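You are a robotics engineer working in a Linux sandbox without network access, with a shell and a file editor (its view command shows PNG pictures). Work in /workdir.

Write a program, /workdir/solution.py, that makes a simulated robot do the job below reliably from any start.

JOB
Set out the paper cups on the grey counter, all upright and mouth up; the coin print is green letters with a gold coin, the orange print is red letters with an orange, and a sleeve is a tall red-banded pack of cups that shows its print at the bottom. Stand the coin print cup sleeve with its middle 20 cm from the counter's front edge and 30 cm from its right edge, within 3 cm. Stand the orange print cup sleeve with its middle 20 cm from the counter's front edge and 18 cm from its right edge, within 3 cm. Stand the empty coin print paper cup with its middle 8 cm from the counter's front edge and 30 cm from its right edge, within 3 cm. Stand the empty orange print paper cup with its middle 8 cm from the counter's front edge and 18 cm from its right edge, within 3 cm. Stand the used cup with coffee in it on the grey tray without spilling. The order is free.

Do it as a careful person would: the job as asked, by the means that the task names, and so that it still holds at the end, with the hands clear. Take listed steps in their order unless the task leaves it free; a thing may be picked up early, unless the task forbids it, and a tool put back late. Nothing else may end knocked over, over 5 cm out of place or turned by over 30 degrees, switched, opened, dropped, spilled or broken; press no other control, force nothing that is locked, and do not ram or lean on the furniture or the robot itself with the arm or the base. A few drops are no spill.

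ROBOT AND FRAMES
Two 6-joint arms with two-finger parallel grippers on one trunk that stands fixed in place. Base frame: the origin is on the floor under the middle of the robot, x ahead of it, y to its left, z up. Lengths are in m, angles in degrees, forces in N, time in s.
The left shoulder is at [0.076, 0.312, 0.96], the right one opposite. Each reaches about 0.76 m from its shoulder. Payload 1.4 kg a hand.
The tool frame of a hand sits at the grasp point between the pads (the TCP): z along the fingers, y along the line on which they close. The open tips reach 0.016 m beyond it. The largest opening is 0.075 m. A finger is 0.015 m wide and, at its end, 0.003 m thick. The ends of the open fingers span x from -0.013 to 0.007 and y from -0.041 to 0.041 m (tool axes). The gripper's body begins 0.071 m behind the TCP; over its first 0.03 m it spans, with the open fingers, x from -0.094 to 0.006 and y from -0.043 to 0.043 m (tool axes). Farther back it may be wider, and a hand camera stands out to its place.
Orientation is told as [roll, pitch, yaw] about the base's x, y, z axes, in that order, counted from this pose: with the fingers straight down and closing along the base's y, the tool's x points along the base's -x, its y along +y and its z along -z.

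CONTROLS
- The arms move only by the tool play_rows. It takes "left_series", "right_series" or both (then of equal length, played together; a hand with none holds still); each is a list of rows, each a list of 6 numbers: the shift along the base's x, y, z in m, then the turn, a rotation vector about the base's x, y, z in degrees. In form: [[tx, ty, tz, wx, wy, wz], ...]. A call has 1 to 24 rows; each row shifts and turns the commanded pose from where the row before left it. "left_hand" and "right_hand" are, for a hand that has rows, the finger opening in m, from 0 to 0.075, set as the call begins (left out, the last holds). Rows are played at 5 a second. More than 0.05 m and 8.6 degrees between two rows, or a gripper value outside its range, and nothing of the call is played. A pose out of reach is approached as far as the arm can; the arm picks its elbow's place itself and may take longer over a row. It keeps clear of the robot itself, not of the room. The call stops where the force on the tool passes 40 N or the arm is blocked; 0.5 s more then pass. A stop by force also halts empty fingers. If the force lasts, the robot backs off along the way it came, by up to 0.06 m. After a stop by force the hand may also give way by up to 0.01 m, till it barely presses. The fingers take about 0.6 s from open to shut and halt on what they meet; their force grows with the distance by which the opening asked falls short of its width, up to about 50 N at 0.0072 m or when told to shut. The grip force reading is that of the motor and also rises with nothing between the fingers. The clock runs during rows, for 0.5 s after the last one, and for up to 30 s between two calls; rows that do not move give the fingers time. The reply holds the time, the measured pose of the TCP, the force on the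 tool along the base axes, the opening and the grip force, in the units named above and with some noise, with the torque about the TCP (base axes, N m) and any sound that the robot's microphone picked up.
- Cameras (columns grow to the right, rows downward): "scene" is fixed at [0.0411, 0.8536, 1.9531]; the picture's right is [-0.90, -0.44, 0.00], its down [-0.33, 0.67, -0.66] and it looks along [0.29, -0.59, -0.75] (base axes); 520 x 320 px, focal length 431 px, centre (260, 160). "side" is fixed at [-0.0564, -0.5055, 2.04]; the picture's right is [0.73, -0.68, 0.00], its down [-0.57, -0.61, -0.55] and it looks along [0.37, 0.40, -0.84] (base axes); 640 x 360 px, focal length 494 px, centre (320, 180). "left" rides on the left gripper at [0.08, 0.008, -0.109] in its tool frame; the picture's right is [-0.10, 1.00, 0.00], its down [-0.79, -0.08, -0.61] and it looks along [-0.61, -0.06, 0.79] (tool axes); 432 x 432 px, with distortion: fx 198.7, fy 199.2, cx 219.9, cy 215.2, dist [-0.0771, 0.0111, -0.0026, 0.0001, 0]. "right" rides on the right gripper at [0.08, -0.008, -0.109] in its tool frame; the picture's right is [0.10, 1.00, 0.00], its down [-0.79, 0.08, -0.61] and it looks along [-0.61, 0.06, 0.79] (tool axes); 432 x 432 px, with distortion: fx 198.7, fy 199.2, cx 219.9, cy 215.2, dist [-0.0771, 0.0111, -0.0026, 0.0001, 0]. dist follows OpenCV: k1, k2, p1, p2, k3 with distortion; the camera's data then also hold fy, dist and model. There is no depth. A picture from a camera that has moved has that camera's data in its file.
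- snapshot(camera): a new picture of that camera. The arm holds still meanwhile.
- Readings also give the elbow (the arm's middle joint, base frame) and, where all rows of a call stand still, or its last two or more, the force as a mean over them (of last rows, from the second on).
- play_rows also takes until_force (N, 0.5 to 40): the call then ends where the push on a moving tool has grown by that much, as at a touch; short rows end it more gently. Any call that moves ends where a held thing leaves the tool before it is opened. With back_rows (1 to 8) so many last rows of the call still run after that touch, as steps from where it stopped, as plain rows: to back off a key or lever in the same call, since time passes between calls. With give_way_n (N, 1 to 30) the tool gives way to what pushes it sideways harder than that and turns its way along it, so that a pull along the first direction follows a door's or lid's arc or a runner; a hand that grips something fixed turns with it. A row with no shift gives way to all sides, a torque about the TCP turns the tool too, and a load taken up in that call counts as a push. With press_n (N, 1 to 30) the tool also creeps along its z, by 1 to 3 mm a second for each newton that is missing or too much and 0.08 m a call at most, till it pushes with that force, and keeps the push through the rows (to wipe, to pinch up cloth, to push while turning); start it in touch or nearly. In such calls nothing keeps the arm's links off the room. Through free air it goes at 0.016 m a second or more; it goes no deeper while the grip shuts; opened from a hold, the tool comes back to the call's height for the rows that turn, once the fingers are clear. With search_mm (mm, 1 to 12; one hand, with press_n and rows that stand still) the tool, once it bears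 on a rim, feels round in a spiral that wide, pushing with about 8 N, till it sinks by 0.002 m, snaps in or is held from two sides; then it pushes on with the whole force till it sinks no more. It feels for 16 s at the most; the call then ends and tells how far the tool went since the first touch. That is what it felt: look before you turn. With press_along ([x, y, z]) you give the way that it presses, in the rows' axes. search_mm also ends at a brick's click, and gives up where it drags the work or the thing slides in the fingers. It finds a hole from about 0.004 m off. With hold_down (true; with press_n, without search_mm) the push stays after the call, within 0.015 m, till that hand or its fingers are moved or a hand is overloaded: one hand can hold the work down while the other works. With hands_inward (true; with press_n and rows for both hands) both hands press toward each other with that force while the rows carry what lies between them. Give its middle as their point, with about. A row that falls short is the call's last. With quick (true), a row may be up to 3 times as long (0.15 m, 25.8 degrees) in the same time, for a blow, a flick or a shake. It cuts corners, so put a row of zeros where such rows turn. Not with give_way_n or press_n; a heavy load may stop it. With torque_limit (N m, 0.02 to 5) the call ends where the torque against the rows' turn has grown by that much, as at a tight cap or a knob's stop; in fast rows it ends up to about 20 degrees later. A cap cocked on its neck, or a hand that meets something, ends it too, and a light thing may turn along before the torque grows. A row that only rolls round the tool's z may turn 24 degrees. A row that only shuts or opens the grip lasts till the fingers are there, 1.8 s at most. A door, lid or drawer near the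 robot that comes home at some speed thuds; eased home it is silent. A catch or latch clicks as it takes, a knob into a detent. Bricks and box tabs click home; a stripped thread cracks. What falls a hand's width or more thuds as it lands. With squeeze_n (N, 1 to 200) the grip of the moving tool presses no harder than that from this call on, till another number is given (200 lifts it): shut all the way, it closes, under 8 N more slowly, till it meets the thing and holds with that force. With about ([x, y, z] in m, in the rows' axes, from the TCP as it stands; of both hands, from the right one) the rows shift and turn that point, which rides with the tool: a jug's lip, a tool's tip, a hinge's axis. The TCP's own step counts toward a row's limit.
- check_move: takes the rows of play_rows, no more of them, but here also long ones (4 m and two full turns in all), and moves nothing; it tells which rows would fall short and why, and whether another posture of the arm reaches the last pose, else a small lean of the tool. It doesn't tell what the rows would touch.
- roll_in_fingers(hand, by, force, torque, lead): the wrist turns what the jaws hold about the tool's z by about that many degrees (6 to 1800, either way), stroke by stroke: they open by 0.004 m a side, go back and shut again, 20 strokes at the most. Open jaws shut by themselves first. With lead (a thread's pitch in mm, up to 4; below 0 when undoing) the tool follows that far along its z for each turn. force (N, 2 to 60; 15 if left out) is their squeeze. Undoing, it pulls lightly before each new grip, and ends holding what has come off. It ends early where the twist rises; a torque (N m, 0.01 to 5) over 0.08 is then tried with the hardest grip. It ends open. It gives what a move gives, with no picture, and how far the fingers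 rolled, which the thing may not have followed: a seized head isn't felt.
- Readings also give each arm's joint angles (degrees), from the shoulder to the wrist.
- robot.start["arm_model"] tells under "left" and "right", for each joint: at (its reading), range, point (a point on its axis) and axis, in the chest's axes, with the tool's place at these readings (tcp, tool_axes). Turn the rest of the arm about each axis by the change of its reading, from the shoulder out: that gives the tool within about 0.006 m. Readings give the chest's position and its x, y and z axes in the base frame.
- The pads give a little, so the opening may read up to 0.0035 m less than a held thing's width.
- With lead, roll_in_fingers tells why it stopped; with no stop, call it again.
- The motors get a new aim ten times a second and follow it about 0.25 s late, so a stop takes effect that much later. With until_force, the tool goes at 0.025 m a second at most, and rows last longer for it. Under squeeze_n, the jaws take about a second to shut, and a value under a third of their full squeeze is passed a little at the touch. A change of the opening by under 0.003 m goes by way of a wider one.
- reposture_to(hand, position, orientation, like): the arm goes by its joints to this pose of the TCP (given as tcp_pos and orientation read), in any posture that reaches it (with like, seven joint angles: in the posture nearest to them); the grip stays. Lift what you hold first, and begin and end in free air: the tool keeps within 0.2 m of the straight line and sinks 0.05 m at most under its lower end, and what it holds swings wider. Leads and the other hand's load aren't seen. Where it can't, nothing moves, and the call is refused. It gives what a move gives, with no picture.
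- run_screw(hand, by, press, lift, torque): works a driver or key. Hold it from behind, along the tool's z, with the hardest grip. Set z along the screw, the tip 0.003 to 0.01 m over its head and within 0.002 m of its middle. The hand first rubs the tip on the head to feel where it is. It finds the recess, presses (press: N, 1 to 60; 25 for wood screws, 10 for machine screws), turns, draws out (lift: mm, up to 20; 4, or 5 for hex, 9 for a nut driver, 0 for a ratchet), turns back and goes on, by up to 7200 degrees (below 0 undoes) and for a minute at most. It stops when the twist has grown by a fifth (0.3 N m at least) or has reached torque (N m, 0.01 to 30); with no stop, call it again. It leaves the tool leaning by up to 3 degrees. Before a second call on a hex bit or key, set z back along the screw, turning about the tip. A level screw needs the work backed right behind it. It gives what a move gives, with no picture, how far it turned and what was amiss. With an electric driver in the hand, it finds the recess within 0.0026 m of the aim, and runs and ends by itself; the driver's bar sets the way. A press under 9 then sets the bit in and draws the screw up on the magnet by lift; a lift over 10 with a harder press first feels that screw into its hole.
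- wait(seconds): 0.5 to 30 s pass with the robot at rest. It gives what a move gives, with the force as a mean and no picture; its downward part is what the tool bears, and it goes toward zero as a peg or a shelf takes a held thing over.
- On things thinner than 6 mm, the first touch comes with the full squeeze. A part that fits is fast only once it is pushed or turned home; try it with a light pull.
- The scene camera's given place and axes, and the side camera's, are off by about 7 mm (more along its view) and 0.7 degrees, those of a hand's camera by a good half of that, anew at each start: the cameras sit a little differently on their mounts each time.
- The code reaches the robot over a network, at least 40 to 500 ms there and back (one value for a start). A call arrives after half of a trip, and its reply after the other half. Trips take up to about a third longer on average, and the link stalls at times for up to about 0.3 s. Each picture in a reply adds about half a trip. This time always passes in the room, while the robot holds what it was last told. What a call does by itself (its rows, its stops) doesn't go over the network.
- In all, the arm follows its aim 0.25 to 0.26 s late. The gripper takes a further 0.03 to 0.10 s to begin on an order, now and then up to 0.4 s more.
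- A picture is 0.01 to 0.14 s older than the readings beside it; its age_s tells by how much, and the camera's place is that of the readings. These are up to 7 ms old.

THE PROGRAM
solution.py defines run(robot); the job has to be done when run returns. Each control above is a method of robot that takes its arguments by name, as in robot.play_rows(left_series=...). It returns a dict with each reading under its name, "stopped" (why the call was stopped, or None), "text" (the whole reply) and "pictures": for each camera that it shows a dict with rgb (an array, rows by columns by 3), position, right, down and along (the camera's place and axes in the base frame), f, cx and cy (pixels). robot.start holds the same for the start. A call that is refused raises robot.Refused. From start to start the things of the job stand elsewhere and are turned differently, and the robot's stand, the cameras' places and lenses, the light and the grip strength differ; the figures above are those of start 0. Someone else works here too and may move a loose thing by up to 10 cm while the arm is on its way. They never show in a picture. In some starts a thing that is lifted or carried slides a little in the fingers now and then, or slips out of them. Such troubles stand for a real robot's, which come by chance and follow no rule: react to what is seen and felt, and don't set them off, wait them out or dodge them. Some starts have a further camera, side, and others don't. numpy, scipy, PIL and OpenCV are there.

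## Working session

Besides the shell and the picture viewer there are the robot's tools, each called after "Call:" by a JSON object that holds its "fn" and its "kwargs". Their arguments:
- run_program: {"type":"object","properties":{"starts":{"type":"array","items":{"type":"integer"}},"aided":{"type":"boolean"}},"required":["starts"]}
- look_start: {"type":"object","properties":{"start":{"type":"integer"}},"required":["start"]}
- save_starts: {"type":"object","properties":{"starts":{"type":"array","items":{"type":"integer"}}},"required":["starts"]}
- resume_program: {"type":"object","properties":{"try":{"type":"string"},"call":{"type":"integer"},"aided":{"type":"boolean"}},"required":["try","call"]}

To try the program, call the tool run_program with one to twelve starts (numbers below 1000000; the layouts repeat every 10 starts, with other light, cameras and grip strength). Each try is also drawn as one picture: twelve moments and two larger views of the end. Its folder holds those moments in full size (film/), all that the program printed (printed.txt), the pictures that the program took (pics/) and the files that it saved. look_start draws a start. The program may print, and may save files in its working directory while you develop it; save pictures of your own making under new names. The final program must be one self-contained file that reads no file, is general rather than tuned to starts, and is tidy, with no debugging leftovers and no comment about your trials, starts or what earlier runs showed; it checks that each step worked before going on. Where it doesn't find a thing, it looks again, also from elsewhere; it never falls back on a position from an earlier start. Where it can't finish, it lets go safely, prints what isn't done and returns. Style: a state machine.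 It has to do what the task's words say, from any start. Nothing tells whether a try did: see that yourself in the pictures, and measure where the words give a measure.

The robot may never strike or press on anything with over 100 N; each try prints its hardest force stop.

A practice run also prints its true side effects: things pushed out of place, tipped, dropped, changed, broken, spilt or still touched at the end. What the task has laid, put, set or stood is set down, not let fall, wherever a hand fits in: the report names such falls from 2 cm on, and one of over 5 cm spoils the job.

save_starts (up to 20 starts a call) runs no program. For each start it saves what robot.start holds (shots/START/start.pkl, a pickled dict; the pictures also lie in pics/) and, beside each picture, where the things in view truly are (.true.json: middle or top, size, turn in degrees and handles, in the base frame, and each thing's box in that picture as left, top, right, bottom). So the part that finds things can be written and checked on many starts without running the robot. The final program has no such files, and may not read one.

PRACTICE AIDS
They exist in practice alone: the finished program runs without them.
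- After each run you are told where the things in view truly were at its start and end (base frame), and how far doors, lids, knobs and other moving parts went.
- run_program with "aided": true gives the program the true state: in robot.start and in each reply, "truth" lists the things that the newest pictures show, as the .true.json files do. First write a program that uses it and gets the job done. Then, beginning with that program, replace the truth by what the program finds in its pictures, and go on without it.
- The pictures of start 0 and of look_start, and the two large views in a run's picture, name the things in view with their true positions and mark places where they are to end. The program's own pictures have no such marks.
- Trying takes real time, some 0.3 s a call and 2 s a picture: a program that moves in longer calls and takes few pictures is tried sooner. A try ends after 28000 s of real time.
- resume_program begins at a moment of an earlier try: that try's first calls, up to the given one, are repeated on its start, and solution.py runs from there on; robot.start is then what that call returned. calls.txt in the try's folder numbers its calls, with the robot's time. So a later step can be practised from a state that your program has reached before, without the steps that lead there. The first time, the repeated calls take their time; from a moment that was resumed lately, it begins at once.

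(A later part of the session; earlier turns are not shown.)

View /tmp/s.png

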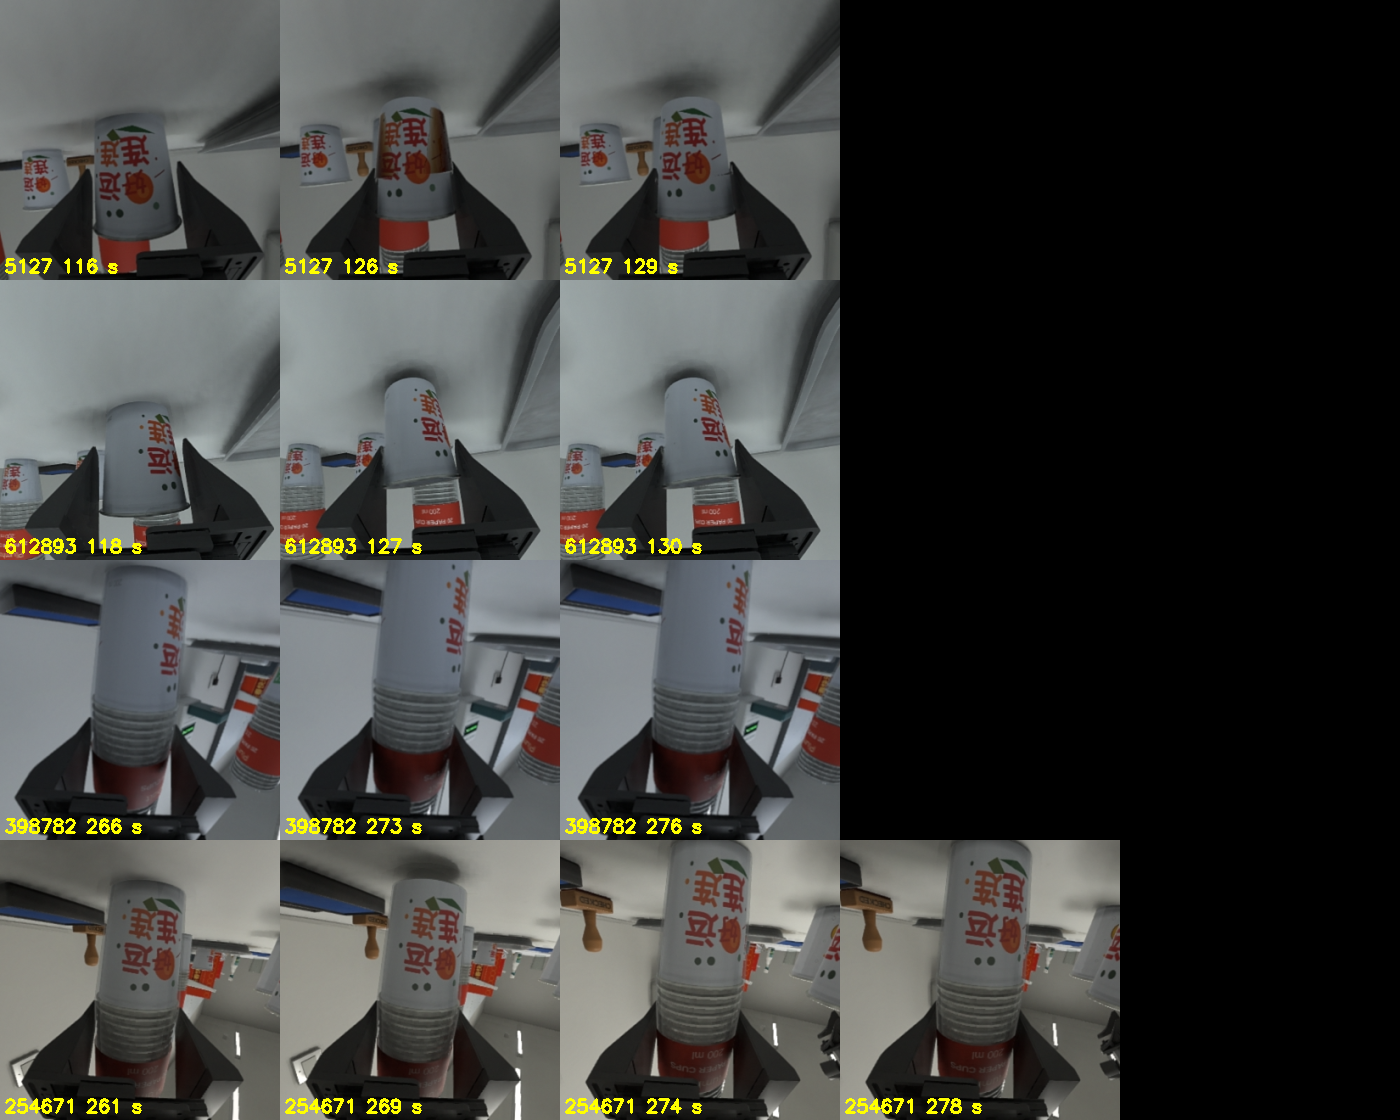

